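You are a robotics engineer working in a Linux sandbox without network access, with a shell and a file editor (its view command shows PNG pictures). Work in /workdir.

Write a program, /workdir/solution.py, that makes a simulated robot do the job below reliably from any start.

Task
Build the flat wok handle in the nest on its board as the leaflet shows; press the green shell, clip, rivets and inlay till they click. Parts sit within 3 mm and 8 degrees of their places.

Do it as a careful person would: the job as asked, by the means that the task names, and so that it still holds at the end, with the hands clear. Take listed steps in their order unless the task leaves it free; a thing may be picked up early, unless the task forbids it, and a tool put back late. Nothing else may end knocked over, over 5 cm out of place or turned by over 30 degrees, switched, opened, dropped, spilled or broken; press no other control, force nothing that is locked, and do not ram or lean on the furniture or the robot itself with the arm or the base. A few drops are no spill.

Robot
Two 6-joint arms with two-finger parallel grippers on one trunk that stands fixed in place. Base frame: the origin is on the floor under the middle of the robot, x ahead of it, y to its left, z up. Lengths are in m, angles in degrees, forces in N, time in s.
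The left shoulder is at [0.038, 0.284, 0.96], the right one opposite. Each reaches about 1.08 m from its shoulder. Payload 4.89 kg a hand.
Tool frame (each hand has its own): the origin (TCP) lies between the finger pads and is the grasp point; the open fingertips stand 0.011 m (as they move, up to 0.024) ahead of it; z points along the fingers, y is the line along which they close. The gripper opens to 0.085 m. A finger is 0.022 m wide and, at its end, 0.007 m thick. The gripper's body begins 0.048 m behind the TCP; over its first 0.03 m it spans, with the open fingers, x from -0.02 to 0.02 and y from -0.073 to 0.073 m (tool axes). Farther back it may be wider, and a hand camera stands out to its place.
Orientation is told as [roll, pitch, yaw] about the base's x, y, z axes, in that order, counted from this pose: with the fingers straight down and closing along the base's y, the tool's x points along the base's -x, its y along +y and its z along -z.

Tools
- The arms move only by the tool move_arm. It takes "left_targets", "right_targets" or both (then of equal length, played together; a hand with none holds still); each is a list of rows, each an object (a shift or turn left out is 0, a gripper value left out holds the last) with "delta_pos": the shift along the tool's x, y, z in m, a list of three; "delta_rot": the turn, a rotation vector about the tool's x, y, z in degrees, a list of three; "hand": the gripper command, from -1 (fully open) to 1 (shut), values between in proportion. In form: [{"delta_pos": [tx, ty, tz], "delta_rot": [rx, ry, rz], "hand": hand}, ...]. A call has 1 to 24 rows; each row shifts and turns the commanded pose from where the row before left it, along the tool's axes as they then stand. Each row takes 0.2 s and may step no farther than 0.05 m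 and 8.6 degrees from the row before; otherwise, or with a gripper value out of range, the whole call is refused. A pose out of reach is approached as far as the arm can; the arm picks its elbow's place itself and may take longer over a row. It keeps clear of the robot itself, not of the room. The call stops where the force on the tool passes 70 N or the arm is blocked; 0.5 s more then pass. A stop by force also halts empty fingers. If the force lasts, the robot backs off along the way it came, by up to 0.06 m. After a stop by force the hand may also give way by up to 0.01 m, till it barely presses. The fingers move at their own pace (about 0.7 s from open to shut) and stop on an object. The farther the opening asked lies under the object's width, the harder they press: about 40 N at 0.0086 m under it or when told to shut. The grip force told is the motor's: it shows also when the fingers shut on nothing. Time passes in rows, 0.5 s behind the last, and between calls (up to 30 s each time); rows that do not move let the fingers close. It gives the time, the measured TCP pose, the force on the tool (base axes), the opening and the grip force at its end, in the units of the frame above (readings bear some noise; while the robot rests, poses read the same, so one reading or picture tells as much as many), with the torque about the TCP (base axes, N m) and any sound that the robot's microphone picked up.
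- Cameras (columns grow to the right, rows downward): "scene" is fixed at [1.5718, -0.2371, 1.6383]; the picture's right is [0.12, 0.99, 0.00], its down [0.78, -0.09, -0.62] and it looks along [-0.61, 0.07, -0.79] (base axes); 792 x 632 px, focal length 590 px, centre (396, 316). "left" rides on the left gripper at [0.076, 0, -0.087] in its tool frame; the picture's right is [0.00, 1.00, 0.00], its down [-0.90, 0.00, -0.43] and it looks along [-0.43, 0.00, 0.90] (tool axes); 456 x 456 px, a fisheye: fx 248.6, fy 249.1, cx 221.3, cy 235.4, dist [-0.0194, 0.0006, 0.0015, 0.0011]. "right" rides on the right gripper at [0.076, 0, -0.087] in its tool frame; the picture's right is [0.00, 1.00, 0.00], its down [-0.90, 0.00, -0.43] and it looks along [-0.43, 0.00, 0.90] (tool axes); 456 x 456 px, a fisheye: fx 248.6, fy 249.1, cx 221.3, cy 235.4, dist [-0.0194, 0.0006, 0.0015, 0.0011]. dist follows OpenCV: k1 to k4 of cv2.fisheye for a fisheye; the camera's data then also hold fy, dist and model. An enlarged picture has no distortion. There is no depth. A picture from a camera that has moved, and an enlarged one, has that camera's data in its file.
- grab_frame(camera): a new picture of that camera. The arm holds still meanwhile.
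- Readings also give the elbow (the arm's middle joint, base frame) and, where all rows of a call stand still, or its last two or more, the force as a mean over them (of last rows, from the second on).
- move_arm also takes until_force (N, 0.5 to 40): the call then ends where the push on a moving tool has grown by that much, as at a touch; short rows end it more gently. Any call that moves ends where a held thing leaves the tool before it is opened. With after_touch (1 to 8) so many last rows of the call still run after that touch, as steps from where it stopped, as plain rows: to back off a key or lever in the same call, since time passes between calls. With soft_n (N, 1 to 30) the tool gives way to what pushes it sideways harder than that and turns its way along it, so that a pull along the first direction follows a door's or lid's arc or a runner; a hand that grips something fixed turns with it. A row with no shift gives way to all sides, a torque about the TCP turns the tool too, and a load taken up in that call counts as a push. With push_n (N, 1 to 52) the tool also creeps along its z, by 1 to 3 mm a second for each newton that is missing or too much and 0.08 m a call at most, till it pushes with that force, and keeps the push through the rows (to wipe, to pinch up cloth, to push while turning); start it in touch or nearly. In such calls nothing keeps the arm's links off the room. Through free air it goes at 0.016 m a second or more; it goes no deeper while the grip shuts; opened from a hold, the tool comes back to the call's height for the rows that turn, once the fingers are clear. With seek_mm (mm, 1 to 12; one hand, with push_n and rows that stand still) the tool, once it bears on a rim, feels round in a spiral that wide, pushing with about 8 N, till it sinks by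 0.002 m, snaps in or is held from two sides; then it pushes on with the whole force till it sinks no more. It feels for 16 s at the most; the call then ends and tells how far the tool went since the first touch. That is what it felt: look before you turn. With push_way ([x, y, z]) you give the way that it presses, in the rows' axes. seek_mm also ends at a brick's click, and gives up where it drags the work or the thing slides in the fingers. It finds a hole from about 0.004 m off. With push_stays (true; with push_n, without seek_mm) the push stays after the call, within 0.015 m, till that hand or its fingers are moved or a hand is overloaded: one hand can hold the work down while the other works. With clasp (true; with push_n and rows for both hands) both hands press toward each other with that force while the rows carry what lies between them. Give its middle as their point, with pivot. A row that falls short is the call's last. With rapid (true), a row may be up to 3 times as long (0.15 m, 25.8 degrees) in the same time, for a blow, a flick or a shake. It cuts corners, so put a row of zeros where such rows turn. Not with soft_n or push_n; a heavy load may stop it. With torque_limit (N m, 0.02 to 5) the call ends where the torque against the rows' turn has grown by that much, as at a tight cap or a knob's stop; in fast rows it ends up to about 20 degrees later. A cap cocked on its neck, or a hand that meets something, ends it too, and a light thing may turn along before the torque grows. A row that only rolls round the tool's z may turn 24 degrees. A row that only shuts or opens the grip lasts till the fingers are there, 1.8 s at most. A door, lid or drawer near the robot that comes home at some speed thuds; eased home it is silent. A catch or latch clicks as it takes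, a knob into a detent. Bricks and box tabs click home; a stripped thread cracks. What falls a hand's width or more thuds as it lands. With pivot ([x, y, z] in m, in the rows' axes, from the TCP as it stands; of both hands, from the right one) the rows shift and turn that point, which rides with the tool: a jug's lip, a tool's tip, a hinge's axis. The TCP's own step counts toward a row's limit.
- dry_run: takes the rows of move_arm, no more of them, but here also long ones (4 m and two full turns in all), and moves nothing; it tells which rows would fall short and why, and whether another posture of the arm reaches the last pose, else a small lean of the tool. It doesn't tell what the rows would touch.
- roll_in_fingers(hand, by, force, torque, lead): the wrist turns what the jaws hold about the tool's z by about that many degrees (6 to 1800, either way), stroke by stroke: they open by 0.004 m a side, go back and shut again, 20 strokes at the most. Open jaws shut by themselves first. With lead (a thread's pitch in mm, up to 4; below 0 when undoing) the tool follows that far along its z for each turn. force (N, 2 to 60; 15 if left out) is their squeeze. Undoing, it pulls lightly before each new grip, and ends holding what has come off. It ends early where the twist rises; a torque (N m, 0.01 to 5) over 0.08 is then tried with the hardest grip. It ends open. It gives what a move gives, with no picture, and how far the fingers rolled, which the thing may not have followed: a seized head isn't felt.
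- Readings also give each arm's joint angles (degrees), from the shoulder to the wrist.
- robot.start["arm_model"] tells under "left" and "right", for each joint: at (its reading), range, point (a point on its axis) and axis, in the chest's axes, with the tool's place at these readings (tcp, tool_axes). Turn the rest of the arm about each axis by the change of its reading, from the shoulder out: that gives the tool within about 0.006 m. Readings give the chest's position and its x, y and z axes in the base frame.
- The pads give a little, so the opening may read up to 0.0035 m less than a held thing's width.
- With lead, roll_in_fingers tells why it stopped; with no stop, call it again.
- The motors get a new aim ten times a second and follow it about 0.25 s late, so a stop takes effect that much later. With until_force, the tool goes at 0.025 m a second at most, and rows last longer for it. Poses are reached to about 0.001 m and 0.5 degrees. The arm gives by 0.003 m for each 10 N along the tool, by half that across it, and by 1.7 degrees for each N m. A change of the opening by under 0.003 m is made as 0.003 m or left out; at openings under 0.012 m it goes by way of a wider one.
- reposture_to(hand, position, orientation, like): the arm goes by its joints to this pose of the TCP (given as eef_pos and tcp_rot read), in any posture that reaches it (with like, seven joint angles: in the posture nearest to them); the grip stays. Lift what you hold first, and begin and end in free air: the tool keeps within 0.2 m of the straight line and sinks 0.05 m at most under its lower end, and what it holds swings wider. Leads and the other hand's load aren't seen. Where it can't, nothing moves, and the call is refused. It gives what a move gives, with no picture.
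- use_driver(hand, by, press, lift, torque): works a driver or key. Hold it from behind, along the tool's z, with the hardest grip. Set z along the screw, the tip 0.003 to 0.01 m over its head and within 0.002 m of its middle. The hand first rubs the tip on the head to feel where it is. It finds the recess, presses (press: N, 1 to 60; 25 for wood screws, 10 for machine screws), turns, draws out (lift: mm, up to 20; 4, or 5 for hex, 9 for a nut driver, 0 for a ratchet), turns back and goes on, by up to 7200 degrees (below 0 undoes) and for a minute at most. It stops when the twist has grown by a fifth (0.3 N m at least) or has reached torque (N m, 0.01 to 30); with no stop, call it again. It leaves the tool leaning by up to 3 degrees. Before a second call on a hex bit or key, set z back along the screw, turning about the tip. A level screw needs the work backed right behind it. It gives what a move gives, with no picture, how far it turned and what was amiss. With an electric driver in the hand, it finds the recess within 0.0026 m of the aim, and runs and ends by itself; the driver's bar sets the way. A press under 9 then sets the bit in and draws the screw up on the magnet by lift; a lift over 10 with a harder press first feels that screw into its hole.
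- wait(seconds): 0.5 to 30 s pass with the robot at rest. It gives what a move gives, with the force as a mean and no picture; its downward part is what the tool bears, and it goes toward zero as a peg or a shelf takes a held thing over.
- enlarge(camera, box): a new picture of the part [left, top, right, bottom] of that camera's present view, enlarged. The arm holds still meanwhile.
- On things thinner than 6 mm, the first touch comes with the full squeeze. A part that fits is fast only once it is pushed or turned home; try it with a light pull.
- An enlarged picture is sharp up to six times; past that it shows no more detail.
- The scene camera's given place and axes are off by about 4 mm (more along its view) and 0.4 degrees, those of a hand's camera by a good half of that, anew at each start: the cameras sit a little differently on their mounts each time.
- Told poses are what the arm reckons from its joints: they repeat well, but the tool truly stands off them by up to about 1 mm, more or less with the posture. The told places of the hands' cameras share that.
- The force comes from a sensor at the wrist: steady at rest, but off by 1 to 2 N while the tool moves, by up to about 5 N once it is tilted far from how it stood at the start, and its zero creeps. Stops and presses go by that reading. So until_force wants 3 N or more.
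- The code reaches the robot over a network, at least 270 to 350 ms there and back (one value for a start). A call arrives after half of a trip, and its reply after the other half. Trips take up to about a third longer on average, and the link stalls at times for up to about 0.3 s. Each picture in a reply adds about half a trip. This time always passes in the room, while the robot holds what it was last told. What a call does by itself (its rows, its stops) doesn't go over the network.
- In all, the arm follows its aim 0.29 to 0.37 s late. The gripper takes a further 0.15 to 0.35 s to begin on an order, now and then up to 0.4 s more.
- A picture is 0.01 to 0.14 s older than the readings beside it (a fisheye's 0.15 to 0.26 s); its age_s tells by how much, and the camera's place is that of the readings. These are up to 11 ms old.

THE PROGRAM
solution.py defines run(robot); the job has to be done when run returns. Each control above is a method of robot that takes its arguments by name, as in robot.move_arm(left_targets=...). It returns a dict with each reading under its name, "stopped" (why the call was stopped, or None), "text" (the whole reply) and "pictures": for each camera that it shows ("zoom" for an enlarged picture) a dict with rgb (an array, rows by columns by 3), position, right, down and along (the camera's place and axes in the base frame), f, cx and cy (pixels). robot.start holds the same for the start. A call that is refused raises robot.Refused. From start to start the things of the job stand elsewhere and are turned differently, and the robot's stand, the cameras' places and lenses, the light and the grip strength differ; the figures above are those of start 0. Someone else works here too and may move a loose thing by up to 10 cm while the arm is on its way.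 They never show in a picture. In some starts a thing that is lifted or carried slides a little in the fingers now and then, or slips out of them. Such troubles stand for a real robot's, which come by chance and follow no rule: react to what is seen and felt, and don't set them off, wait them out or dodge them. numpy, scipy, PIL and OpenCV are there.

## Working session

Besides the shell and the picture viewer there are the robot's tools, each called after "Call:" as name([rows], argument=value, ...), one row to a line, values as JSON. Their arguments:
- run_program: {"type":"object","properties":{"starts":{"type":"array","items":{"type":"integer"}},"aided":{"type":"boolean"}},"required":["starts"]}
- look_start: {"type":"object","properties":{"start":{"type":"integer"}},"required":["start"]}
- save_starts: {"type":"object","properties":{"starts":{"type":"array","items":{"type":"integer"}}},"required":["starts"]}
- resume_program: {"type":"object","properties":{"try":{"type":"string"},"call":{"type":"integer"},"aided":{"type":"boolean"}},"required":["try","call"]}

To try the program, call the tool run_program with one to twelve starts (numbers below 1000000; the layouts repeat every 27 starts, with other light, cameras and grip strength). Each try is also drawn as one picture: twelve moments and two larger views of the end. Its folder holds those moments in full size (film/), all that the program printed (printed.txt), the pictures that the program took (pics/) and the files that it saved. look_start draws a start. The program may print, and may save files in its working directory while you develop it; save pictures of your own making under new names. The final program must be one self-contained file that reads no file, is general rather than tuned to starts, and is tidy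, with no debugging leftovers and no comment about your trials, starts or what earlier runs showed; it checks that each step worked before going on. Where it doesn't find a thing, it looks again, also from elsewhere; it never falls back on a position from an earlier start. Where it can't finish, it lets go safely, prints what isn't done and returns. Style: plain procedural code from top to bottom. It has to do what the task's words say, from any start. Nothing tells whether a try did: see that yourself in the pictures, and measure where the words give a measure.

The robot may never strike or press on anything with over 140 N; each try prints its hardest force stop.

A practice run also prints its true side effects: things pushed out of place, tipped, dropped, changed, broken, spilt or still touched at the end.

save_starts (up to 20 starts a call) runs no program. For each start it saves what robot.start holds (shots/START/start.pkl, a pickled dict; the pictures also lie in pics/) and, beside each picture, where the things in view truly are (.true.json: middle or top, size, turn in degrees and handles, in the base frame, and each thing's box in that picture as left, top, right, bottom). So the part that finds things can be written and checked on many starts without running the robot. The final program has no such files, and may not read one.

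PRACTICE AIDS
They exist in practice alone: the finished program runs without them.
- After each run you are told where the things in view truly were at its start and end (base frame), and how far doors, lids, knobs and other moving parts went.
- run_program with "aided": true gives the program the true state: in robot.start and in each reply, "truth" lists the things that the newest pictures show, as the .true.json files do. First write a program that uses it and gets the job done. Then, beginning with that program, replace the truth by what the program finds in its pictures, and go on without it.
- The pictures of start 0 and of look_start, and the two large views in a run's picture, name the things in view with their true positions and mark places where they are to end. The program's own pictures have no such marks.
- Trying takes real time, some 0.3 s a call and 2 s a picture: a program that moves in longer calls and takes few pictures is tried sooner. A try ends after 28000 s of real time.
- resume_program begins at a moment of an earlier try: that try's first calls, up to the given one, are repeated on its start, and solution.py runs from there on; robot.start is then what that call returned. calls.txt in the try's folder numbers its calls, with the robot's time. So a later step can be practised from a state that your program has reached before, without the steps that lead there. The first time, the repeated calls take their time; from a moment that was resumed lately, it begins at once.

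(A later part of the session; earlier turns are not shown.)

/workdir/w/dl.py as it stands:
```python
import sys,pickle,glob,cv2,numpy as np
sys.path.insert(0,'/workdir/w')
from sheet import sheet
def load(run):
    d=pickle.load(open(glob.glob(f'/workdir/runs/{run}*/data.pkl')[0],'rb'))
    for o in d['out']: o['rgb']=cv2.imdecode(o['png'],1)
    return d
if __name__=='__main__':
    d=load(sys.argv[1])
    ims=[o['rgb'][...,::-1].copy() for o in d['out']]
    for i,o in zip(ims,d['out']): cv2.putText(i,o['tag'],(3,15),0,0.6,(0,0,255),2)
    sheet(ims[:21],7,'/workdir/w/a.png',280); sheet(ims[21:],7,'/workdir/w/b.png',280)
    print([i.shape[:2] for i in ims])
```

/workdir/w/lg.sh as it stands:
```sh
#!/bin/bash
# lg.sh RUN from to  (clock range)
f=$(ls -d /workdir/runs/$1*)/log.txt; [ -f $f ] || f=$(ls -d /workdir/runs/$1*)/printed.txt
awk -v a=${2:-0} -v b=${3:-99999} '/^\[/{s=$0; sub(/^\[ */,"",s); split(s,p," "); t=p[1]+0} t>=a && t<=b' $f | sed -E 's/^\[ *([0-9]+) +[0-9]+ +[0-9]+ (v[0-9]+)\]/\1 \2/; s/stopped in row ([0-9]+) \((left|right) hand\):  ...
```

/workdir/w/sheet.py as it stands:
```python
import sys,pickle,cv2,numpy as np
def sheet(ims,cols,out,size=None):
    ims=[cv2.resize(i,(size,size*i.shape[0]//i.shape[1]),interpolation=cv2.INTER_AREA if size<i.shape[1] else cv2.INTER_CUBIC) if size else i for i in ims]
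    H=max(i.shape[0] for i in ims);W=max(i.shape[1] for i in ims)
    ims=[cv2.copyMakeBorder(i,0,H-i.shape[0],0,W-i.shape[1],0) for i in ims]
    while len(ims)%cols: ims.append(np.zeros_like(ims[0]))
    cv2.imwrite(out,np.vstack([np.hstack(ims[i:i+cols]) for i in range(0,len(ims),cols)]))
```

```bash
cd /workdir; cat src/e_board.py src/f_find.py src/g_plan.py
```

```text
# ---------------------------------------------------------------- finding the board and calibrating the cameras

SHELL_BOX = box(-85, 85, -20, 20, 0, 14)


def top_view(view, plane, low, high, pitch):
    """The view laid flat on a plane's z = 0 between two corners: colours (rows go with x), and where they are known."""
    x, y = np.meshgrid(np.arange(low[0], high[0], pitch), np.arange(low[1], high[1], pitch), indexing='ij')
    pixels = project(view, apply(plane, np.stack([x, y, 0 * x], -1)))
    return sample(cv2.GaussianBlur(np.float32(view['rgb']), (0, 0), 0.7), pixels), in_picture(view, pixels)


def peaks(score, count, apart):
    """The highest cells of a score map, at least so many cells apart."""
    score, found = score.copy(), []
    for _ in range(count):
        i, j = np.unravel_index(np.argmax(score), score.shape)
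        if score[i, j] == -np.inf:
            break
        found.append((i, j))
        score[max(i - apart, 0):i + apart + 1, max(j - apart, 0):j + apart + 1] = -np.inf
    return found


def shell_guesses(view):
    """Poses of the lower shell, likeliest first: a long black bar with light wood all round."""
    low, pitch = np.array([400, -500]), 5
    rgb, known = top_view(view, shift(0, 0, BENCH_HEIGHT + 6), low, (1150, 450), pitch)
    bright, wood = np.log(rgb.max(2) + 15), np.log(rgb[..., 0] + 15)
    tint = bright - np.log(rgb.min(2) + 15)
    dark = np.where(known, bright + tint, 6).astype(np.float32)
    u, v = pitch * (np.indices((45, 45)) - 22)
    scores = []
    for yaw in np.radians(np.arange(0, 180, 5)):
        along, across = u * np.cos(yaw) + v * np.sin(yaw), v * np.cos(yaw) - u * np.sin(yaw)
        areas = [(np.abs(along) < 78) & (np.abs(across) < 14)]
        areas += [(np.abs(along) < 78) & (np.abs(across - 29 * s) < 6) for s in (1, -1)]
        areas += [(np.abs(along - 96 * s) < 7) & (np.abs(across) < 16) for s in (1, -1)]
        means = [cv2.filter2D(image, -1, np.float32(area / area.sum())) for image, area in zip([dark] + 4 * [wood], areas)]
        scores.append((np.min(means[1:], axis=0) + np.mean(means[1:], axis=0)) / 2 - means[0])
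    scores, guesses = np.array(scores), []
    for i, j in peaks(scores.max(0), 3, 12):
        if scores[:, i, j].max() > 0.2:
            T = shift(*(low + pitch * np.array([i, j])), BENCH_HEIGHT) @ turn(Z, 5 * np.argmax(scores[:, i, j]))
            guesses.append(T)
    return guesses


def learn_wood(view, shell):
    """Notes what the wood round the lower shell looks like to this camera."""
    spots = np.mgrid[-120:121:4, -56:57:4, :1].reshape(3, -1).T
    pixels = project(view, apply(shell, spots[(np.abs(spots[:, 0]) > 96) | (np.abs(spots[:, 1]) > 30)]))
    colours = sample(view['rgb'], pixels[None, in_picture(view, pixels)])[0]
    WOOD[view['camera']] = np.log(np.median(colours, axis=0) + 12)
    view.update(likeness={}, maps={})


def adjust_mount(hand, T, views, pad_view):
    """Fits the camera's place on its hand to a view of the open fingers and views of the lower shell (near pose T).

    Each view of the shell may be off a little on its own, as the arm truly stands off its reckoned pose.
    Gives the shell's pose and the least support among the views.
    """
    model, fingers, count = MODELS['lower'], pad_model(FULLY_OPEN), len(views)
    MOUNT[hand], eye = np.eye(4), pad_view['told']
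    tool = eye @ inv(CAMERA)
    seen = settle(fingers, tool, [pad_view], (6, 6, 10, 0.2, 0.2, 0.2), eye, tries=20)[0]
    MOUNT[hand] = inv(eye) @ tool @ inv(seen) @ eye
    T = settle(model, T, views, (7, 7, 4, 0.1, 0.1, 2))[0]
    alone = [settle(model, T, [view], (2.5, 2.5, 1.5, 0.3, 0.3, 0.7), tries=4)[0] for view in views]
    own = np.array([to_twist(inv(view['told']) @ T @ inv(pose) @ view['told']) for view, pose in zip(views, alone)])
    spread = np.r_[50, 50, 0.5, 0.001, 0.001, 1, 2, 2, 3, [0.004] * 3, ([0.35] * 3 + [0.0008] * 3) * count]
    for reach in (1, 1, 0.7, 0.7, 0.5, 0.5):
        A, scores = np.diag(1 / spread ** 2), []
        b = -A @ np.r_[0, 0, T[2, 3] - BENCH_HEIGHT, T[2, 1], -T[2, 0], 0, to_twist(MOUNT[hand]), own.ravel()]
        sights = [(model, T, dict(view, told=view['told'] @ from_twist(t))) for view, t in zip(views, own)]
        for i, sight in enumerate(sights + [(fingers, tool, pad_view)]):
            misfit, weight, by_pose, by_camera, full = edge_equations(*sight, reach)
            J = np.zeros((len(misfit), len(spread)))
            J[:, 6:12] = by_camera
            if i < count:
                J[:, :6], J[:, 12 + 6 * i:18 + 6 * i] = by_pose, by_camera
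            A += J.T * weight @ J / reach
            b += J.T * weight @ misfit / reach
            scores.append(weight.sum() / (full.sum() + 3))
        step = np.linalg.solve(A, b)
        T, MOUNT[hand] = T @ from_twist(step[:6]), MOUNT[hand] @ from_twist(step[6:12])
        own += step[12:].reshape(-1, 6)
    return T, min(scores)


def on_level(T):
    """The pose on the board's top with the place and heading of T."""
    return shift(*T[:2, 3], BENCH_HEIGHT) @ turn(Z, np.degrees(np.arctan2(T[1, 0], T[0, 0])))


def set_board(shell):
    """Fixes the board's frame by the pose of the lower shell in its nest."""
    STATE['poses']['lower'] = on_level(shell)
    STATE['board'] = STATE['poses']['lower'] @ inv(NEST)


def find_shell():
    """Looks for the lower shell from high up, and gives a view of it."""
    for x, y in ((790, -110), (680, 30), (720, -280)):
        travel('right', shift(x, y, 1170) @ DOWN)
        for guess in shell_guesses(take_view('right', box(x - 240, x + 260, y - 240, y + 310, BENCH_HEIGHT, BENCH_HEIGHT))):
            view = take_view('right', apply(guess, SHELL_BOX), 20)
            learn_wood(view, guess)
            T, score = best_of(settle(MODELS['lower'], guess @ turn(Z, way), [view], (7, 7, 0.5, 0.1, 0.1, 4), tries=16)
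                               for way in (0, 180))
            if score > 0.25:
                set_board(T)
                return view
    raise Trouble('the black lower shell was not found')


def calibrate(hand, far_views):
    """Finds how the hand's camera sits on its mount, and gives the lower shell's pose as that camera sees it."""
    shell, axes = STATE['poses']['lower'], STATE['board'][:3, :3]
    for spot, distance in ((-20, 210), (60, 240), (-100, 225)):
        views = []
        for toward, facing in (((-0.1, -0.2, 1), Y), ((-0.8, 0, 1), X), ((0.5, -0.3, 1), (-1, 0.2, 0))):
            look_from(hand, shell[:3, 3], toward, distance, facing=axes @ facing)
            views.append(take_view(hand, apply(shell, SHELL_BOX), 6))
        learn_wood(views[0], shell)
        look_from(hand, apply(STATE['board'], spot * X), (-0.2, -0.5, 1), 200, rays=(35,))
        pad_view = take_view(hand, apply(tool_pose(hand), np.vstack(finger_solids(FULLY_OPEN)[::2])), 4)
        T, score = adjust_mount(hand, shell, views + far_views, dict(pad_view, screens=[]))
        if score > 0.25:
            return T
    raise Trouble('the %s camera could not be calibrated' % hand)


# ---------------------------------------------------------------- finding the loose parts

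# How each kind can lie: the turn that lays it so, and the span of headings that look different.
USUAL_RESTS = {'inlay': [(turn(X, 0), 180)], 'green': [(turn(X, 0), 360)], 'white': [(turn(X, 0), 180)],
               'balance': [(turn(X, 0), 180)], 'tang': [(turn(X, 0), 360)], 'clip': [(turn(Y, 90), 360), (turn(X, 0), 180)],
               'liner': [(turn(X, 0), 1), (turn(Y, 90), 360)],
               'rivet': [(turn(Y, 94), 360), (turn(Y, 67), 360), (turn(Y, 180), 1)]}
OTHER_RESTS = {'inlay': [(turn(X, 180), 180), (turn(X, 90), 180)],
               'green': [(turn(X, a), 360) for a in (180, 90, -90)],
               'white': [(turn(X, 90), 180), (turn(Y, 90), 180)], 'balance': [(turn(X, 90), 180), (turn(Y, 90), 180)],
               'tang': [(turn(Y, -20) @ turn(X, 180), 360), (turn(Y, -90), 360), (turn(X, 46), 360), (turn(X, -46), 360)],
               'clip': [(turn(X, 180), 180), (turn(X, 90), 360)], 'liner': [], 'rivet': []}
# The support from which a part counts as found, in the order in which the parts are best told apart.
FOUND = {'inlay': 0.42, 'green': 0.28, 'liner': 0.42, 'rivet': 0.37, 'white': 0.48, 'tang': 0.37, 'balance': 0.4, 'clip': 0.48}
ROUND = ('liner', 'rivet')
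MIDDLE = {kind: (model['vertices'].min(0) + model['vertices'].max(0)) / 2 for kind, model in MODELS.items()}
RADIUS = {kind: np.linalg.norm(model['vertices'] - MIDDLE[kind], axis=1).max() for kind, model in MODELS.items()}
BENCH_LOW, BENCH_HIGH = np.array([-345, -150]), np.array([295, 165])
FAR_LOW, FAR_HIGH = np.array([-490, -150]), np.array([380, 230])
STATIONS = ((-0.45, -0.25, 1), (0.3, -0.3, 1)), ((-0.3, 0.15, 1), (0, -0.6, 1))


def middle_of(kind, T):
    return apply(T, MIDDLE[kind])


def turned_about(point, axis, degrees):
    return shift(*point) @ turn(axis, degrees) @ shift(*-point)


def others_than(name):
    return {other: T for other, T in STATE['poses'].items() if other != name}


def lowered_to(kind, T, level):
    """T, raised or lowered till the part's lowest point is at that height over the board."""
    return shift(0, 0, level - on_board(apply(T, MODELS[kind]['vertices']))[:, 2].min()) @ T


def dropped(kind, T):
    """T, raised or lowered till the part touches the board or the bench."""
    return shift(0, 0, -heights_above(GROUND_MAP, apply(T, MODELS[kind]['edges'][:, :3])).min()) @ T


def levelled(kind, T):
    """T, turned about the part's middle into the nearest ways in which it can lie on a level top."""
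    up = T[2, :3]
    ups = np.array([rest[2, :3] for rest, _ in USUAL_RESTS[kind] + OTHER_RESTS[kind]])
    if kind in ROUND:
        ups = np.c_[np.outer(np.hypot(ups[:, 0], ups[:, 1]), unit(up[:2])), ups[:, 2]]
    elif kind in ('white', 'balance', 'clip'):
        ups = np.unique(np.round(np.vstack([ups, ups * [-1, -1, 1]]), 6), axis=0)
    nearest = ups[np.argmax(ups @ up)]
    return [turned_about(middle_of(kind, T), np.cross(now, Z), angle_between(now, Z)) @ T
            for now in ups[angle_between(ups, nearest) < 30] @ T[:3, :3].T]


def examine(kind, T, views, off, twist, doubt=0.5):
    """The pose of a part that lies within about off mm and twist degrees of T, and the support for it."""
    model, flats, middle = MODELS[kind], levelled(kind, T), on_board(middle_of(kind, T))
    beyond = np.abs(middle[:2]) - BOARD_HALF
    levels = [level for level, possible in ((0, beyond.max() < off + 2), (-BOARD_THICKNESS, beyond.max() > -off)) if possible]
    starts = [lowered_to(kind, flat, level) for flat in flats for level in levels]
    if kind == 'inlay' and dropped(kind, flats[0])[2, 3] > starts[0][2, 3] + 1:
        starts.append(dropped(kind, flats[0]))
    if kind == 'liner' and abs(T[2, 2]) < 0.5:
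        starts += [turned_about(start[:3, 3], Z, 180) @ start for start in starts]
    best, score = best_of(settle(model, start, views, (off, off, 0.3, 0.3, 0.3, twist)) for start in starts)
    rim = -off < beyond.max() < RADIUS[kind] + off or -8 < beyond.max() < 0
    if rim or score < doubt:
        outward = STATE['board'][:3, :2] @ (np.sign(middle[:2]) * (beyond == beyond.max()))
        leaning = [dropped(kind, turned_about(middle_of(kind, T), np.cross(Z, outward), tilt) @ flats[0]) for tilt in (15, 30)]
        for start in [T] + (leaning if rim else []):
            pose, tilted = settle(model, start, views, (off, off, 3, 7, 7, twist), tries=5)
            tilted -= 0.04 + 0.02 * max(abs(dropped(kind, pose)[2, 3] - pose[2, 3]) - 2, 0)
            if tilted > score:
                best, score = pose, tilted
    if kind == 'inlay':
        by_stripes = [best @ shift(STRIPE_PITCH * k, 0, 0) for k in range(-4, 5)]
        best = max(by_stripes, key=lambda pose: support(model, pose, views, 1.2))
        return settle(model, best, views, (1, 1, 0.3, 0.3, 0.3, 1), tries=1)
    return best, score


def free_spots(name, low, high):
    """A grid of places on the board and bench (board frame), and which of them no other part is known to take."""
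    low, high = np.maximum(low, FAR_LOW), np.minimum(high, FAR_HIGH)
    x, y = np.meshgrid(np.arange(low[0], high[0], 3), np.arange(low[1], high[1], 3), indexing='ij')
    spots = np.stack([x, y, np.where((np.abs(x) < BOARD_HALF[0]) & (np.abs(y) < BOARD_HALF[1]), 0, -BOARD_THICKNESS)], -1)
    others = height_map([v for other, T in others_than(name).items() for v in solids_at(kind_of(other), inv(STATE['board']) @ T)])
    return spots, heights_above(others, apply(STATE['board'], spots)) > 0


def proposals(name, views, low, high, rests, count, lean=None):
    """The poses between two corners (board frame) where the views look most like the part.

    With lean, the part is tilted that way, as it is where it lies half on the board and half on the bench.
    """
    kind = kind_of(name)
    model, (grid, free) = MODELS[kind], free_spots(name, low, high)
    if lean is not None:
        grid[..., 2] = -BOARD_THICKNESS
    spots = apply(STATE['board'], grid[free])
    sights, coloured = [], np.zeros(len(spots), bool)
    for view in views:
        pixels, eye = project(view, spots + 8 * Z), camera_pose(view)[:3, 3]
        inside = np.flatnonzero(in_picture(view, pixels, 0))
        inside = inside[~hidden(spots[inside], eye, view['screens'])]
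        if len(inside):
            size = int((13 if kind == 'clip' else 6) * view['f'] / np.linalg.norm(spots[inside].mean(0) - eye))
            patches = cv2.GaussianBlur(likeness(view, model['colour']), (0, 0), 1)
            patches = cv2.dilate(patches, np.ones((2 * size + 1,) * 2, np.uint8))
            coloured[inside] |= sample(patches, pixels[inside, None])[:, 0] > 0.4
            sights.append((view, inside))
    sights = [(view, inside[coloured[inside]]) for view, inside in sights if coloured[inside].any()]
    if not sights or not rests:
        return []
    axes = STATE['board'] if lean is None else STATE['board'] @ lean
    best, turns, lies = np.full(len(spots), -np.inf), np.zeros(len(spots), int), []
    for rest, span in rests:
        for heading in np.arange(0, span, min(300 / RADIUS[kind], 20)):
            lies.append(lowered_to(kind, axes @ turn(Z, heading) @ rest @ shift(*-MIDDLE[kind]), 0))
            lies[-1][:3, 3] -= STATE['board'][:3, 3]
            sums = np.zeros((2, len(spots)))
            for view, inside in sights:
                centre = spots[inside].mean(0)
                sums[:, inside] += sweep(model, shift(*centre) @ lies[-1], view, spots[inside] - centre, 1.8, 40)
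            scores = np.where(coloured, sums[0] / (sums[1] + 2 * RADIUS[kind]), -np.inf)
            turns[scores > best], best = len(lies) - 1, np.maximum(best, scores)
    table, index = np.full(free.shape, -np.inf), np.zeros(free.shape, int)
    table[free], index[free] = best, np.arange(len(spots))
    return [shift(*spots[index[cell]]) @ lies[turns[index[cell]]]
            for cell in peaks(table, count, 4) if table[cell] > 0.75 * table.max()]


def views_of(kind, T, views):
    return [view for view in views if in_picture(view, project(view, apply(T, MODELS[kind]['vertices']))).mean() > 0.3]


def fits_from(name, starts, views):
    """The poses that the views bear out near the starts, with their support, but for those where another part is."""
    kind, taken = kind_of(name), [middle_of(kind_of(other), T) for other, T in others_than(name).items()]
    fits = [examine(kind, T, views_of(kind, T, views), 3, 10, 0.3) for T in starts]
    return [(T, score) for T, score in fits if np.linalg.norm(taken - middle_of(kind, T), axis=1).min() > 9]


def search(name, views, low, high):
    """Likely poses of the part in the views between two corners (board frame) with their support, the best first."""
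    kind = kind_of(name)
    fits = fits_from(name, proposals(name, views, low, high, USUAL_RESTS[kind], 3), views)
    if best_of(fits)[1] < FOUND[kind] + 0.05:
        more = proposals(name, views, low, high, OTHER_RESTS[kind], 2)
        for outward in (X, -X, Y, -Y):
            edge, half = outward[:2] * (BOARD_HALF + 3), np.where(outward[:2], 15, BOARD_HALF + 15)
            more += proposals(name, views, np.maximum(low, edge - half), np.minimum(high, edge + half),
                              USUAL_RESTS[kind][:1], 1, turn(np.cross(Z, outward), 22))
        fits += fits_from(name, more, views)
    for view in views:
        view.update(likeness={}, maps={})
    return sorted(fits, key=lambda result: -result[1])


def bench_views(low, high, stations):
    """Views that cover the bench between two corners (board frame) from each of the stations."""
    board, views = STATE['board'], []
    counts = np.ceil((high - low) / 245).astype(int)
    size = (high - low) / counts
    for toward in stations:
        look_from('right', apply(board, [*(low + high) / 2, 0]), toward, 430, rays=(0, 8), facing=board[:3, 1])
        for tile in np.ndindex(*counts):
            (x0, y0), (x1, y1) = low + size * tile - 4, low + size * tile + size + 4
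            views.append(take_view('right', apply(board, box(x0, x1, y0, y1, 0, 0))))
    return views


def survey(names):
    """Finds roughly where these parts lie."""
    views = bench_views(BENCH_LOW, BENCH_HIGH, STATIONS[0])
    for name in names:
        STATE['poses'].pop(name, None)
    for name in sorted(names, key=lambda name: list(FOUND).index(kind_of(name))):
        T, score = best_of(search(name, views, BENCH_LOW, BENCH_HIGH))
        if score > 0.2:
            STATE['poses'][name] = T


# ---------------------------------------------------------------- choosing a grasp

# Where each kind can be gripped: middle and half size of the block between the pads, the closing axis and a cost.
GRIPS = {'tang': [((-35.5, 0, 18), (1.03, 20, 9), 0, 0), ((0, 0, 1.4), (28, 11, 1.4), 1, 4)],
         'white': [((0, 0, 0), (21, 11.5, 5.85), 1, 0), ((0, 0, 0), (24, 8.5, 5.85), 0, 2), ((0, 0, 0), (24, 11.5, 5.85), 2, 3)],
         'balance': [((0, 0, 0), (20, 13.5, 5.5), 1, 0), ((0, 0, 0), (22, 11.5, 5.5), 0, 2), ((0, 0, 0), (20, 11.5, 7), 2, 3)],
         'liner': [((0, 0, 0), (0, 7.65, 8.6), 1, 0), ((0, 0, 0), (6, 6, 9.6), 2, 3)],
         'green': [((x, 0, 7.2), (20, 18, 7.2), 1, abs(x) / 12) for x in (0, -35, 35, -60)]
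         + [((0, 0, 7.2), (20, 18, 7.8), 2, 5)],
         'clip': [((0, 0, 0), (5, 20.4, 10.9), 1, 0), ((0, 0, 10), (5, 18, 0.9), 0, 4), ((0, 0, 10), (5, 10, 0.9), 2, 4)],
         'rivet': [((0, 0, 2.9), (0, 6, 2.9), 1, 0), ((0, 0, -3.2), (0, 3.35, 3.2), 1, 4), ((0, 0, -0.7), (2, 2, 7.35), 2, 5)],
         'inlay': [((0, 0, 0), (30, 12, 3), 1, 0), ((0, 0, 0), (35, 11, 3), 0, 3), ((0, 0, 0), (30, 11, 3), 2, 3)]}
# Room for each finger beside the part, and what it costs to make do with it when picking up and when letting go.
ROOMS = np.array([7, 4.5, 3.2, 2.2])
PICK_COSTS, RELEASE_COSTS = np.array([0, 1, 2.5, 5]), np.array([0, 0, 0.3, 1])
HALF_TURN = turn(Z, 180)


def depth_in_pad(x, z):
    """How far points lie inside a pad's outline, with z counted from its tip."""
    return np.minimum(11 - np.abs(x), -z)


def stances_of(kind):
    """The ways to set the pads on a part: for each grip and lean, the tool's poses in the part's frame and their costs."""
    model, stances = MODELS[kind], []
    places = np.mgrid[-15:15.1:1 if kind == 'rivet' else 1.5, -6:13.1:1].reshape(2, -1).T
    for middle, half, axis, cost in GRIPS[kind]:
        closing, width = np.eye(3)[axis], 2 * half[axis]
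        ahead = -X if axis == 2 else -Z
        face = np.unique(np.mgrid[-1:1:15j, -1:1:15j, -1:1:15j].reshape(3, -1).T * half * (1 - closing), axis=0)
        bulges = model['edges'][::2, :3] - middle
        bulges = bulges[np.abs(bulges[:, axis]) > half[axis] + 0.5]
        full = 11 / max(half @ np.abs(np.cross(closing, ahead)), 11)
        for lean in np.arange(0, 360, {'rivet': 5, 'clip': 7.5, 'green': 7.5}.get(kind, 15)):
            axes = shift(*middle) @ turn(closing, lean) @ frame(np.cross(closing, ahead), closing, ahead, np.zeros(3))
            on_face, on_bulges = ((points @ axes[:3, [0, 2]]).T[:, None] - places.T[..., None] for points in (face, bulges))
            held = np.clip(depth_in_pad(*on_face) / 2.6, 0, 1)
            good = (held.mean(1) > 0.15 * full) & (held.max(1) > 0.99) & (depth_in_pad(*on_bulges).max(1, initial=-9) < -1)
            if good.any():
                held, (slide, depth) = held[good], places[good].T
                tools = np.repeat(axes[None], len(held), axis=0)
                tools[:, :3, 3] = apply(axes, np.c_[slide, 0 * slide, depth - tip_ahead(width)])
                lever = held @ (face @ axes[:3, 0]) / held.sum(1)
                costs = cost + 5 * np.maximum(1 - held.mean(1) / full, 0) ** 2 + (lever / 6) ** 2 + (slide / 12) ** 2
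                stances.append({'tools': tools, 'costs': costs, 'width': width, 'across': axis == 1 and cost == 0})
    return stances


def finger_outlines(width):
    """Points round both fingers as they open from that width, in slices, and the room beside the part that each needs."""
    pad = [(x, z) for x in (-11, 11) for z in np.arange(-35, 0, 4)] + [(x, 0) for x in np.linspace(-11, 11, 9)]
    link = [(x, z) for x in (-7.5, 7.5) for z in np.arange(-41, -4, 4)] + [(x, -5) for x in (-4, 0, 4)]
    offsets = np.r_[0, 3.2, 6.5, 6.5 + ROOMS[::-1]]
    slices = []
    for offset in offsets:
        tip = tip_ahead(width + 2 * max(offset - 6.5, 0))
        slices.append([(x, s * (width / 2 + offset + out), tip + z) for outline, out in ((pad, 0), (link, 6.5))
                       for x, z in outline for s in (1, -1)])
    return np.array(slices)


def finger_costs(tools, outlines, maps, room_costs):
    """For tool poses that differ in place only: what the fingers' nearness to other things costs, and their room."""
    tools = inv(STATE['board']) @ tools
    points = np.float32(outlines @ tools[0, :3, :3].T) + np.float32(tools[:, None, None, :3, 3] - [*MAP_CORNER - 0.5, 0])
    cells = np.int32(points[..., 0]) * MAP_SIZE[1] + np.int32(points[..., 1])
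    near, roomy = (np.minimum.accumulate((points[..., 2] - maps[key].take(cells, mode='clip')).min(2), axis=1)[:, :2:-1]
                   for key in ('near', 'roomy'))
    costs = np.where(near > 0.6, room_costs + (np.maximum(2.6 - near, 0) / 1.4) ** 2 + 1.5 * (roomy < 0.5), np.inf)
    return costs.min(1), ROOMS[costs.argmin(1)]


def reach_costs(tools, steepest):
    """What it costs each hand to take each of the tool poses, as it is and turned half round."""
    lean, skew = angle_between(tools[:, :3, 2], -Z), np.degrees(np.arcsin(np.clip(np.abs(tools[:, 2, 1]), 0, 1)))
    both = np.array([tools, tools @ HALF_TURN])
    sight = 90 - angle_between(both[..., :3, :3] @ CAMERA[:3, 3], Z)
    own = (lean / 35) ** 2 + (skew / 20) ** 2 + (np.maximum(40 - sight, 0) / 12) ** 2
    own = np.where((lean < steepest) & (skew < 42) & (sight > 12), own, np.inf)
    return np.array([solve_arm(hand, both)['cost'] + own for hand in SIDE])


def body_cost(hand, T, opening, maps):
    """What the nearness of the palm, the wrist and the arm to other things costs, also on the way in and out."""
    reach = solve_arm(hand, np.array([T, shift(0, 0, 45) @ T]))['cost'].max()
    if not np.isfinite(reach) or heights_above(maps['roomy'], apply(T, hand_points(opening)[1])).min() < 2:
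        return np.inf
    palm, arm = heights_above(maps['wide'], apply(T, hand_points(opening)[1])).min(), arm_clearance(hand, T, maps['wide'])
    return np.inf if palm < -12 or arm < 0 else (max(6 - palm, 0) / 8) ** 2 + (max(25 - arm, 0) / 18) ** 2


def alike(kind, T):
    """T, and the other poses in which the part is the same."""
    if kind in ROUND:
        level = np.degrees(np.arctan2(T[2, 1], T[2, 0])) if abs(T[2, 2]) < 0.99 else 0
        return [T @ turn(Z, level + spin) for spin in range(0, 360, 15)]
    return [T, T @ HALF_TURN] if kind in ('white', 'balance', 'clip', 'inlay') else [T]


def choose_grasp(name, goals, short, aside, worth):
    """The cheapest way to take the part to one of the goal poses, letting go up to short mm above it.

    None if there is no way that costs less than worth. With aside, the fingers come down so many mm off the part's middle, and push it clear as they close.
    """
    kind, pose = kind_of(name), STATE['poses'][name]
    ways_in = list(product(alike(kind, pose)[:12] if kind in ROUND else [pose], {aside, -aside}))
    spins, starts = np.array([(T, T @ shift(0, off, 0)) for T, off in ways_in]).swapaxes(0, 1)
    goals = np.array(goals)
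    around, with_part = survey_map(others_than(name)), survey_map(STATE['poses'])
    hands, raised = list(SIDE), shift(0, 0, short) @ goals
    switch = np.array([0.7 * (hand != STATE['busy']) + 0.7 * (hand == 'left') for hand in hands])[:, None, None]
    options = []
    for stance in [stance for stance in STANCES[kind] if stance['across'] or not aside]:
        usual = stance['tools'][np.argmin(stance['costs'])]
        picks, places = reach_costs(starts @ usual, 70) + switch, reach_costs(raised @ usual, 93)
        options.append(((picks.min(2) + places.min(2)).min() + stance['costs'].min(), stance, picks, places))
    best = {'cost': worth}
    for bound, stance, picks, places in sorted(options, key=lambda option: option[0]):
        if bound >= best['cost']:
            break
        tools, width = stance['tools'], stance['width']
        outlines, tables = finger_outlines(width), []
        for poses, reach, room_costs in ((starts, picks, PICK_COSTS), (raised, places, RELEASE_COSTS)):
            least = reach.min((0, 1))
            tried = [i for i in np.argsort(least)[:14] if least[i] < least.min() + best['cost'] - bound]
            tables.append({i: finger_costs(poses[i] @ tools, outlines, around, room_costs) for i in tried})
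        ways = []
        for (i, (at_pick, pick_rooms)), (j, (at_place, place_rooms)) in product(tables[0].items(), tables[1].items()):
            costs = stance['costs'] + at_pick + at_place
            k = np.argmin(costs)
            ways += [(costs[k] + picks[h, f, i] + places[h, f, j], h, f, i, j, k, pick_rooms[k], place_rooms[k])
                     for h, f in np.ndindex(2, 2)]
        for cost, h, f, i, j, k, pick_room, place_room in sorted(ways)[:25]:
            if cost >= best['cost']:
                break
            grip, opening, release = tools[k] @ turn(Z, 180 * f), width + 2 * pick_room, width + 2 * place_room
            cost += body_cost(hands[h], starts[i] @ grip, opening, with_part) + body_cost(hands[h], raised[j] @ grip, release, around)
            cost += 4 * sum(is_near(starts[i] @ grip, tool, 15, 20) for tool in STATE['tried'])
            if cost < best['cost']:
                best = {'cost': cost, 'hand': hands[h], 'grip': grip, 'to': goals[j], 'from': spins[i],
                        'aside': inv(spins[i]) @ starts[i],
                        'width': width, 'opening': opening, 'release': release}
    return best if 'hand' in best else None


STANCES = {kind: stances_of(kind) for kind in GRIPS}
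```

```bash
cd /workdir; ls runs | tail -12; grep -h -B6 -A8 "pop" runs/015*67*/log.txt | cut -c1-190 | head -60; grep -h SLID runs/015*/log.txt | cut -c1-120
```

```text
013_start37
014_start29
014_start31
015_start56
015_start57
015_start58
015_start59
015_start63
015_start65
015_start67
015_start74
015_start79
[ 484 1174  90 v78]   handle 0.47 (0.1 0.4) -0.12
[ 484 1175  90 v78] confirm clip True 0.69 misfit (0.2 4.1 3.9)(-0.1 0.1 4.1)
[ 490 1186  90 v78]     > {'until_force': 4} stopped in row 9 (right hand): touch; the commanded pose now [] F (-0.3 0.4 1.5)
[ 490 1186  90 v78]   creep left 5.1 F (-0.3 0.4 1.5) gap 0.0
[ 493 1203  90 v78]     push {'push_n': 24} (822.3 -158.2 812.3) F (-6.8 0.1 25.1)
[ 496 1212  90 v78]     > {'push_n': 38} None ['heard: snap'] F (-6.9 -0.6 36.6)
[ 497 1218  90 v78]     > {} None ['heard: pop'] F (-0.7 0.5 -0.2)
[ 497 1218  90 v78] press clip True
[ 499 1223  91 v78]     > {} None ['heard: snap'] F (-1.0 0.7 0.1)
[ 502 1231  92 v80]   handle 0.52 (0.0 -0.1) 0.27
[ 502 1231  92 v80] confirm clip True 0.73 misfit (0.3 -0.4 1.4)(-0.2 0.1 -0.4)
[ 502 1231  92 v80] DONE clip
[ 510 1248  94 v82] confirm rivet 1 True 0.67 (-228.4 -91.7 6.5) tilt 94
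[ 510 1258 100 v82] plan rivet 1 16 0 right cost 0.7 w 12+7.0/7.0 lean 4>22 grip (-6.9 0.0 20.9)
[ 528 1282 100 v83]   creep left 0.0 F (-0.3 0.4 0.3) gap 25.9
[ 169  378  52 v34]   load (7.1 8.0) moved (1.1 0.0 -1.6) (0.0 -0.1 -0.1) SLID
[ 347  741  67 v64]   load (6.9 8.0) moved (0.4 -0.0 1.2) (0.2 0.2 -0.3) SLID
[ 205  447  54 v41]   load (7.2 8.5) moved (1.4 -0.0 -1.1) (0.1 4.2 -0.2) SLID
[ 243  503  59 v48]   load (6.4 7.2) moved (0.6 -0.0 -1.7) (-0.0 -0.6 0.0) SLID
[ 498 1190  90 v83]   load (4.0 5.6) moved (0.6 0.2 -2.1) (0.0 -5.8 0.1) SLID
[ 602 1432 110 v97]   load (3.6 4.3) moved (0.0 0.0 -2.0) (-0.0 -9.6 -0.1) SLID
[ 672 1614 118 v106]   load (3.9 4.6) moved (-0.5 -0.0 -2.5) (-0.0 1.3 -0.0) SLID
[ 674 1619 119 v107]   load (2.8 3.7) moved (0.2 -0.0 -1.4) (-0.0 -11.0 -0.1) SLID
[ 759 1808 129 v128]   load (5.5 6.5) moved (0.1 -0.1 -1.7) (-0.0 -4.1 -0.0) SLID
[ 444  982  82 v75]   load (4.5 6.6) moved (0.4 0.0 4.5) (-0.0 2.4 0.1) SLID
[ 676 1482 120 v105]   load (4.5 6.9) moved (0.2 -0.0 -3.5) (-0.0 -5.1 -0.0) SLID
[ 221  478  58 v41]   load (6.2 7.3) moved (-0.5 -0.5 1.8) (-0.5 -4.9 0.4) SLID
[ 446  997  83 v73]   load (5.7 6.5) moved (-0.7 0.1 -1.6) (-0.1 -9.7 0.1) SLID
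[ 657 1499 118 v100]   load (4.0 4.7) moved (0.9 -0.1 -1.8) (-0.0 -8.7 -0.0) SLID
[ 217  434  53 v41]   load (5.2 6.7) moved (0.5 -0.1 -1.8) (-0.4 -0.2 0.4) SLID
[ 219  464  64 v41]   load (6.6 7.4) moved (-0.5 -0.3 1.0) (-0.1 -3.3 0.2) SLID
[ 572 1382 107 v88]   load (5.5 6.5) moved (1.0 0.0 -2.3) (-0.0 -0.3 -0.0) SLID
[ 742 1787 143 v105]   load (5.7 6.6) moved (1.2 0.1 -2.2) (0.0 -0.6 0.0) SLID
[ 509 1144  93 v81]   load (4.6 5.9) moved (1.5 -0.2 -2.8) (-0.0 0.0 -0.0) SLID
[ 689 1548 141 v112]   load (5.9 7.1) moved (1.4 -0.0 -2.4) (-0.0 -0.1 -0.0) SLID
```

```bash
cd /workdir; cat w/t13.py; cat w/env.py; cat w/drift.py; ls runs/015*67*; head -c 1500 runs/015*67*/printed.txt
```

```text
exec(open('/workdir/w/show.py').read().split("if __name__")[0])
for r in ('58','63','56','57','59','65','67','74','79'):
    dbg('015_start'+r); seen=set()
    for i,o in enumerate(D['V']):
        b=o['before']
        if o['by']=='line_up' and b['load']['kind']=='rivet' and (D['V'][i+1]['by']!='line_up' or i in(98,100)) and (b['load']['name'] not in seen or r=='58'):
            seen.add(b['load']['name']); restore(i); h=o['camera']; T=b['aim'][h]; L=solve_arm(h,T); m=survey_map(STATE['poses'])
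            print(r,i,b['load']['name'],h,'lean %.0f'%angle_between(T[:3,2],-Z),L['angles'].round(),'wrist',on_board(L['links'][0]).round(),'end',on_board(L['links'][2]).round(),'corner',on_board(L['links'][5]).round(),'clr %.0f'%arm_clearance(h,T,m['wide']))
import os; os.environ['OMP_NUM_THREADS']='1'; os.environ['OPENBLAS_NUM_THREADS']='1'
import sys,glob,pickle,time
sys.path.insert(0,'/workdir/w')
from dl import load
from sheet import sheet
for _f in sorted(glob.glob('/workdir/src/[a-z]_*.py')): exec(compile(open(_f).read(),_f,'exec'))
cv2.setNumThreads(1)
np.set_printoptions(precision=2,suppress=True,linewidth=200)
RUNS=[r.split('/')[3] for r in sorted(glob.glob('/workdir/runs/0[01][089]_start*/data.pkl'))]
class R0: start=pickle.load(open('/workdir/shots/0/start.pkl','rb'))
def views(d,tag,hand=None):
    out=[]
    for o in d['out']:
        if o['tag'].startswith(tag) and hand in(None,o['hand']):
            v=make_view(dict(o['pic'],rgb=o['rgb']),o['hand']); v['screens']=o['screens']; v['o']=o; out.append(v)
    return out
def overlay(v,items,scale=2,col=(255,0,0)):
    im=cv2.resize(np.clip(v['rgb'],0,255).astype(np.uint8)[...,::-1].copy(),None,fx=scale,fy=scale,interpolation=cv2.INTER_CUBIC)
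    for m,T in items:
        m=MODELS[m] if isinstance(m,str) else m
        for p in draw_edges(m,T,v)['pixels']:
            q=(p+0.5)*scale-0.5; cv2.circle(im,(int(round(q[0])),int(round(q[1]))),1 if scale>1.5 else 0,col[::-1],-1)
    return im
def yaw(T): return np.degrees(np.arctan2(T[1,0],T[0,0]))
exec(open('/workdir/w/show.py').read().split("if __name__")[0])
for r in sys.argv[1:]:
    dbg(r); last=np.array([125,-45.]); s=r+': '; n=0
    for i,o in enumerate(D['V']):
        if 'lower' not in o['before']['poses'] or i<11: continue
        p=on_board(o['before']['poses']['lower'][:3,3])[:2]
        if len(o['before']['done'])>n: n=len(o['before']['done']); s+=f"|{o['before']['done'][-1][:2]} "
        if np.linalg.norm(p-last)>1.3: s+=f"v{i-1}{D['V'][i-1]['by'][0]}({p[0]-125:.1f},{p[1]+45:.1f}) "; last=p
    print(s)
calls.txt
dbg.pkl
film
film.png
log.txt
pics
printed.txt
solution.py
done 9
```

```bash
cd /workdir; grep -B3 -A7 "0.4 0.0 4.5\|0.2 -0.0 -3.5" runs/015*/log.txt | cut -c1-170 | sed 's/runs.015_//; s/.log.txt//'; grep -h "stopped on its way\|no longer" -B4 runs/015*/log.txt | cut -c1-220
```

```text
start59-[ 418  931  80 v73] plan clip 16 0 right cost 1.2 w 41+7.0/7.0 lean 0>0 grip (0.0 0.0 18.8)
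start59-[ 433  954  81 v74]   creep left 0.0 F (-0.1 -0.6 0.7) gap 55.1
start59-[ 436  962  81 v74]   picked gap 40.7 seen 0.83 off (-0.0 -0.1 -0.2)
start59:[ 444  982  82 v75]   load (4.5 6.6) moved (0.4 0.0 4.5) (-0.0 2.4 0.1) SLID
start59-[ 449  991  82 v75]     > {'until_force': 4} stopped in row 10 (right hand): touch; the commanded pose no [] F (0.4 -0.6 1.4)
start59-[ 449  991  82 v75]   creep left 2.6 F (0.4 -0.6 1.4) gap 40.7
start59-[ 456 1011  83 v77] confirm clip True 0.80 (-28.8 1.0 5.1) tilt 90
start59-[ 456 1012  84 v77] plan clip 2 0 right cost 13.7 w 41+7.0/7.0 lean 60>30 grip (-7.5 0.0 21.8)
start59-[ 468 1026  85 v78]   creep left 0.0 F (-2.5 0.0 1.5) gap 55.1
start59-[ 471 1035  85 v78]   picked gap 40.7 seen 0.85 off (-0.6 -0.3 -0.1)
start59-[ 475 1045  86 v79]   load (7.3 7.4) moved (-0.6 0.0 -0.0) (0.1 -0.6 -0.1) 
--
start59-[ 652 1445 119 v103] plan rivet 2 24 0 right cost 4.0 w 12+7.0/7.0 lean 7>60 grip (-10.5 0.0 23.4)
start59-[ 666 1462 119 v104]   creep left 0.0 F (0.0 -0.4 0.7) gap 25.9
start59-[ 668 1466 119 v104]   picked gap 11.8 seen 0.63 off (0.1 -0.3 0.1)
start59:[ 676 1482 120 v105]   load (4.5 6.9) moved (0.2 -0.0 -3.5) (-0.0 -5.1 -0.0) SLID
start59-[ 676 1483 120 v105]   handle 0.59 (-0.4 -0.4) 0.21
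start59-[ 679 1490 120 v106]   load (4.1 4.3) moved (0.0 -0.0 0.0) (-0.0 -0.5 -0.0) 
start59-[ 679 1490 120 v106]   handle 0.60 (0.1 -0.2) 0.14
start59-[ 684 1509 120 v106]   creep left 0.0 F (-4.0 -0.1 8.8) gap 11.8
start59-[ 694 1546 122 v108]   handle 0.53 (-0.1 0.1) -0.19
start59-[ 694 1546 122 v108] confirm rivet 2 True 0.50 misfit (0.5 1.5 0.5)(0.5 -0.2 1.5)
start59-[ 702 1561 122 v108]     > {'until_force': 4} stopped in row 10 (right hand): touch; the commanded pose no [] F (0.5 0.2 2.0)
[ 154  347  49 v32] plan white 2 0 right cost 3.4 w 48+7.0/7.0 lean 29>0 grip (-0.0 -0.0 17.7)
[ 168  365  49 v33]   creep left 0.0 F (-0.3 0.6 0.4) gap 61.4
[ 171  371  49 v33]   picked gap 48.1 seen 0.78 off (-0.3 -0.1 0.0)
[ 174  378  50 v33]     > {} stopped in row 10 (right hand): the held thing left the tool [] F (-0.9 -0.4 0.5)
[ 174 0 0 v0] !! The white heat block: the right hand was stopped on its way.
--
[ 544 1239  97 v86] confirm rivet 1 True 0.53 misfit (0.7 0.6 1.8)(-0.7 -0.3 0.6)
[ 544 1239  97 v86] DONE rivet 1
[ 551 1259  99 v88] confirm rivet 2 True 0.53 (48.7 130.4 -1.6) tilt 180
[ 551 1268 108 v88] plan rivet 2 32 0 right cost 5.4 w 12+7.0/7.0 lean 55>10 grip (-7.6 0.0 21.3)
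[ 570 0 0 v0] !! The second rivet: it is no longer where it was seen.
[ 577 1304 111 v91] confirm rivet 2 True 0.50 (49.0 130.7 -1.7) tilt 180
[ 577 1318 120 v91] plan rivet 2 32 0 right cost 5.4 w 12+7.0/7.0 lean 55>10 grip (-7.6 0.0 21.3)
[ 590 0 0 v0] !! The second rivet: it is no longer where it was seen.
--
[  55   88  12 v10] mount right (-0.5 -1.7 4.0)(0.2 0.1 0.0) shell (767.0 -108.6 759.9) score 0.49
[  66  186  41 v22] survey {'lower': '(125.0 -45.0 0.0)', 'inlay': '(-175.3 -70.0 11.5)', 'green': '(105.0 35.7 -0.1)', 'liner': '(-198.7 -129.3 -1.3)', 'rivet 1': '(-225.4 -33.9 6.4)', 'rivet 2': '(4.7 97.2 6.4)', 'whit
[ 102  225  42 v24] confirm tang True 0.67 (-59.5 65.0 13.6) tilt 0
[ 102  227  43 v24] plan tang 1 0 right cost 0.1 w 2+7.0/7.0 lean 0>0 grip (0.0 -35.5 29.8)
[ 108 0 0 v0] !! The bracket tang: it is no longer where it was seen.
```

```bash
cd /workdir; W=150 w/lg.sh 015_start74 585 640; W=200 w/lg.sh 015_start79 100 135; python w/show.py 015_start74 86-88,91 400
```

```text
590 v0 !! The second rivet: it is no longer where it was seen.
604 v104 survey {'lower': '(125.6 -44.7 0)', 'rivet 2': '(49.0 130.7 -2.4)', 'tang': '(62.5 -46.3 3.8)', 'white': '(75.1 -45.3 12.9)', 'balance': '(13
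616 v106 confirm rivet 2 True 0.50 (48.8 130.5 -1.6) tilt 180
616 v106 plan rivet 2 32 0 right cost 5.3 w 12+7.0/7.0 lean 55>10 grip (-7.6 0 21.3)
640 v107   creep left 0 F (-0.3 -0.6 0.7) gap 26.1
102 v24 confirm tang True 0.67 (-59.5 65.0 13.6) tilt 0
102 v24 plan tang 1 0 right cost 0.1 w 2+7.0/7.0 lean 0>0 grip (0.0 -35.5 29.8)
108 v0 !! The bracket tang: it is no longer where it was seen.
116 v27 confirm tang False 00 (-59.5 65.0 13.6) tilt 0
128 v31 confirm tang True 0.68 (-39.8 8.6 13.5) tilt 0
128 v31 plan tang 1 0 right cost 0.1 w 2+7.0/7.0 lean 0>0 grip (0.0 -35.5 29.8)
```

View /workdir/w/a.png

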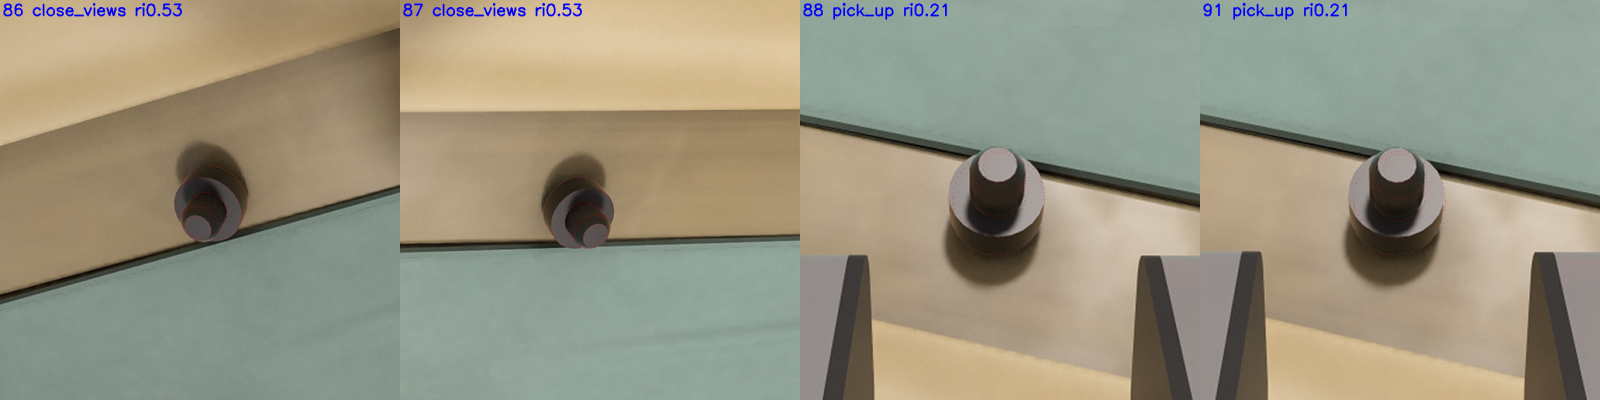

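```bash
cd /workdir; grep -h -B1 "push_n': [23]" runs/015*/log.txt | grep -v '^--' | sed -E 's/^\[[^]]*\] *//' | paste - - | sed -E 's/creep left//; s/gap 0.0//' | cut -c1-150 | head -60
```

```text
 4.3 F (0.4 0.0 1.3) 	> {'push_n': 24} None ['heard: snap'] F (-5.9 -2.2 23.2)
 4.2 F (0.0 0.2 1.5) 	> {'push_n': 24} None ['heard: snap'] F (-4.2 -0.9 24.2)
 4.1 F (0.1 0.0 1.4) 	> {'push_n': 24} None ['heard: snap'] F (-5.7 -2.1 24.0)
 4.8 F (0.5 0.3 1.4) 	> {'push_n': 24} None ['heard: snap'] F (-5.0 -0.8 23.2)
 3.7 F (0.2 0.0 1.0) 	> {'push_n': 24} None ['heard: snap'] F (-6.0 -1.7 23.2)
 4.8 F (0.4 -0.4 0.0) 	> {'push_n': 24} None ['heard: snap'] F (-7.0 -3.1 24.9)
 4.4 F (-0.8 0.2 -0.4) 	> {'push_n': 24} None ['heard: snap'] F (-6.8 -2.5 23.3)
 4.8 F (0.1 -0.1 0.6) 	> {'push_n': 24} None ['heard: snap'] F (-3.8 -0.5 25.0)
 3.8 F (-0.5 -0.2 0.4) 	> {'push_n': 24} None ['heard: snap'] F (-6.1 -2.5 23.6)
 3.7 F (0.1 0.1 -0.2) 	> {'push_n': 24} None ['heard: snap'] F (-6.8 -2.4 24.2)
 4.3 F (-0.6 0.8 1.1) 	> {'push_n': 24} None ['heard: snap'] F (-7.5 0.6 25.0)
 4.8 F (-1.0 0.7 2.2) 	> {'push_n': 24} None ['heard: snap'] F (-1.0 -0.7 21.7)
 4.2 F (-1.3 -0.1 1.7) 	> {'push_n': 24} None ['heard: snap'] F (-6.2 -0.4 23.2)
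 4.3 F (-0.4 0.6 1.5) 	> {'push_n': 24} None ['heard: snap'] F (-3.0 0.5 22.8)
 3.9 F (-0.1 0.9 0.8) 	push {'push_n': 24} (816.8 -158.3 813.2) F (-3.5 -0.1 23.7)
push {'push_n': 38} (817.3 -158.3 813.0) F (-8.6 -1.4 38.6)	 3.9 F (0.4 1.1 0.7) 
push {'push_n': 24} (817.6 -158.6 813.2) F (-7.2 -0.4 24.3)	push {'push_n': 38} (817.9 -158.8 812.9) F (-9.4 -1.5 39.1)
 4.0 F (-0.4 0.9 1.2) 	push {'push_n': 24} (818.5 -160.5 813.2) F (-5.3 -0.2 24.4)
push {'push_n': 38} (818.9 -160.6 813.0) F (-9.8 -1.8 39.2)	 3.5 F (-0.3 0.2 1.0) 
push {'push_n': 24} (819.6 -159.9 813.3) F (-6.5 -1.3 22.6)	push {'push_n': 38} (819.9 -160.1 813.0) F (-9.6 -2.9 38.8)
 3.9 F (-0.6 1.1 0.8) 	push {'push_n': 24} (820.6 -160.9 813.3) F (-5.4 1.6 24.9)
push {'push_n': 38} (821.1 -161.3 812.9) F (-9.0 0.0 37.5)	 3.8 F (0.2 0.5 1.2) 
push {'push_n': 24} (821.4 -161.6 813.2) F (-6.9 -1.4 23.9)	push {'push_n': 38} (821.9 -161.9 812.9) F (-9.5 -2.7 38.4)
 3.6 F (0.0 -0.2 2.3) 	> {'push_n': 24} None ['heard: snap'] F (-6.6 -1.8 22.8)
 0.0 F (-0.3 -0.6 3.8) 	> {'push_n': 24} None ['heard: snap'] F (-2.3 -1.6 23.7)
 4.6 F (0.5 -0.6 1.9) 	> {'push_n': 24} None ['heard: snap'] F (-3.2 -1.5 25.6)
 4.2 F (0.5 0.2 2.0) 	> {'push_n': 24} None ['heard: snap'] F (-6.9 -0.9 26.1)
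 3.5 F (0.4 -0.4 1.8) 	> {'push_n': 24} None ['heard: snap'] F (-5.6 -1.4 22.8)
 4.2 F (-0.1 0.5 0.9) 	> {'push_n': 24} None ['heard: snap'] F (-6.1 -0.7 24.4)
 4.2 F (0.2 0.2 0.7) 	> {'push_n': 24} None ['heard: snap'] F (-5.4 -1.4 23.2)
 4.3 F (0.3 0.2 1.1) 	> {'push_n': 24} None ['heard: snap'] F (-3.4 1.0 23.2)
 4.2 F (0.0 0.0 1.0) 	> {'push_n': 24} None ['heard: snap'] F (-5.4 0.5 26.9)
 4.1 F (0.3 0.4 0.6) 	> {'push_n': 24} None ['heard: snap'] F (-5.6 -1.4 23.7)
 4.7 F (0.2 0.7 2.1) 	> {'push_n': 24} None ['heard: snap'] F (-5.8 -1.1 23.9)
 4.7 F (-0.1 0.2 1.6) 	> {'push_n': 24} None ['heard: snap'] F (-1.1 -3.0 23.3)
 4.6 F (-0.2 0.8 1.9) 	> {'push_n': 24} None ['heard: snap'] F (-5.7 -0.7 24.5)
 4.1 F (-0.1 1.5 1.4) 	> {'push_n': 24} None ['heard: snap'] F (-1.1 0.6 21.2)
 3.9 F (0.0 0.4 1.8) 	> {'push_n': 24} None ['heard: snap'] F (-6.3 -0.3 23.2)
 4.0 F (-0.4 1.4 1.6) 	> {'push_n': 24} None ['heard: snap'] F (-3.9 -0.2 23.4)
 4.8 F (-0.3 0.9 1.2) 	push {'push_n': 24} (821.0 -158.4 812.3) F (-3.2 2.3 23.3)
push {'push_n': 38} (821.5 -158.2 812.3) F (-9.6 -1.2 41.8)	 5.1 F (0.1 0.8 2.1) 
push {'push_n': 24} (822.3 -157.4 812.2) F (-2.5 1.8 18.7)	push {'push_n': 38} (822.6 -157.3 812.0) F (-10.4 -0.2 44.7)
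 5.4 F (-0.5 0.7 1.4) 	push {'push_n': 24} (821.9 -158.1 812.2) F (-8.2 0.5 26.6)
push {'push_n': 38} (822.2 -157.9 812.1) F (-2.7 2.9 29.4)	 5.1 F (-0.3 0.4 1.5) 
push {'push_n': 24} (822.3 -158.2 812.3) F (-6.8 0.1 25.1)	> {'push_n': 38} None ['heard: snap'] F (-6.9 -0.6 36.6)
 3.9 F (0.1 0.4 1.7) 	> {'push_n': 24} None ['heard: snap'] F (-5.4 0.7 21.9)
 3.9 F (-0.1 0.3 1.3) 	> {'push_n': 24} None ['heard: snap'] F (-7.5 -1.8 26.3)
 3.7 F (0.1 0.0 1.4) 	> {'push_n': 24} None ['heard: snap'] F (-5.6 -1.1 23.8)
 4.3 F (0.1 -0.4 0.9) 	> {'push_n': 24} None ['heard: snap'] F (-5.7 -1.4 24.3)
 4.3 F (0.3 0.3 1.6) 	> {'push_n': 24} None ['heard: snap'] F (-2.9 -1.8 21.4)
 4.8 F (0.0 -0.1 1.5) 	> {'push_n': 24} None ['heard: snap'] F (-2.9 -2.0 21.3)
 4.2 F (0.5 -1.1 1.5) 	> {'push_n': 24} None ['heard: snap'] F (-1.8 0.5 24.3)
 3.6 F (0.3 -0.8 1.3) 	> {'push_n': 24} None ['heard: snap'] F (-5.9 -1.9 25.0)
 3.8 F (-0.3 0.1 0.8) 	> {'push_n': 24} None ['heard: snap'] F (-4.7 0.2 23.2)
 4.2 F (0.0 0.1 0.8) 	> {'push_n': 24} None ['heard: snap'] F (-2.8 -0.5 23.8)
 4.4 F (-0.2 0.0 1.6) 	> {'push_n': 24} None ['heard: snap'] F (-4.2 -0.5 24.0)
 3.7 F (0.2 -0.4 1.4) 	> {'push_n': 24} None ['heard: snap'] F (-3.2 -1.6 25.6)
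 3.8 F (0.3 -0.1 1.2) 	> {'push_n': 24} None ['heard: snap'] F (-6.4 -2.4 23.8)
```

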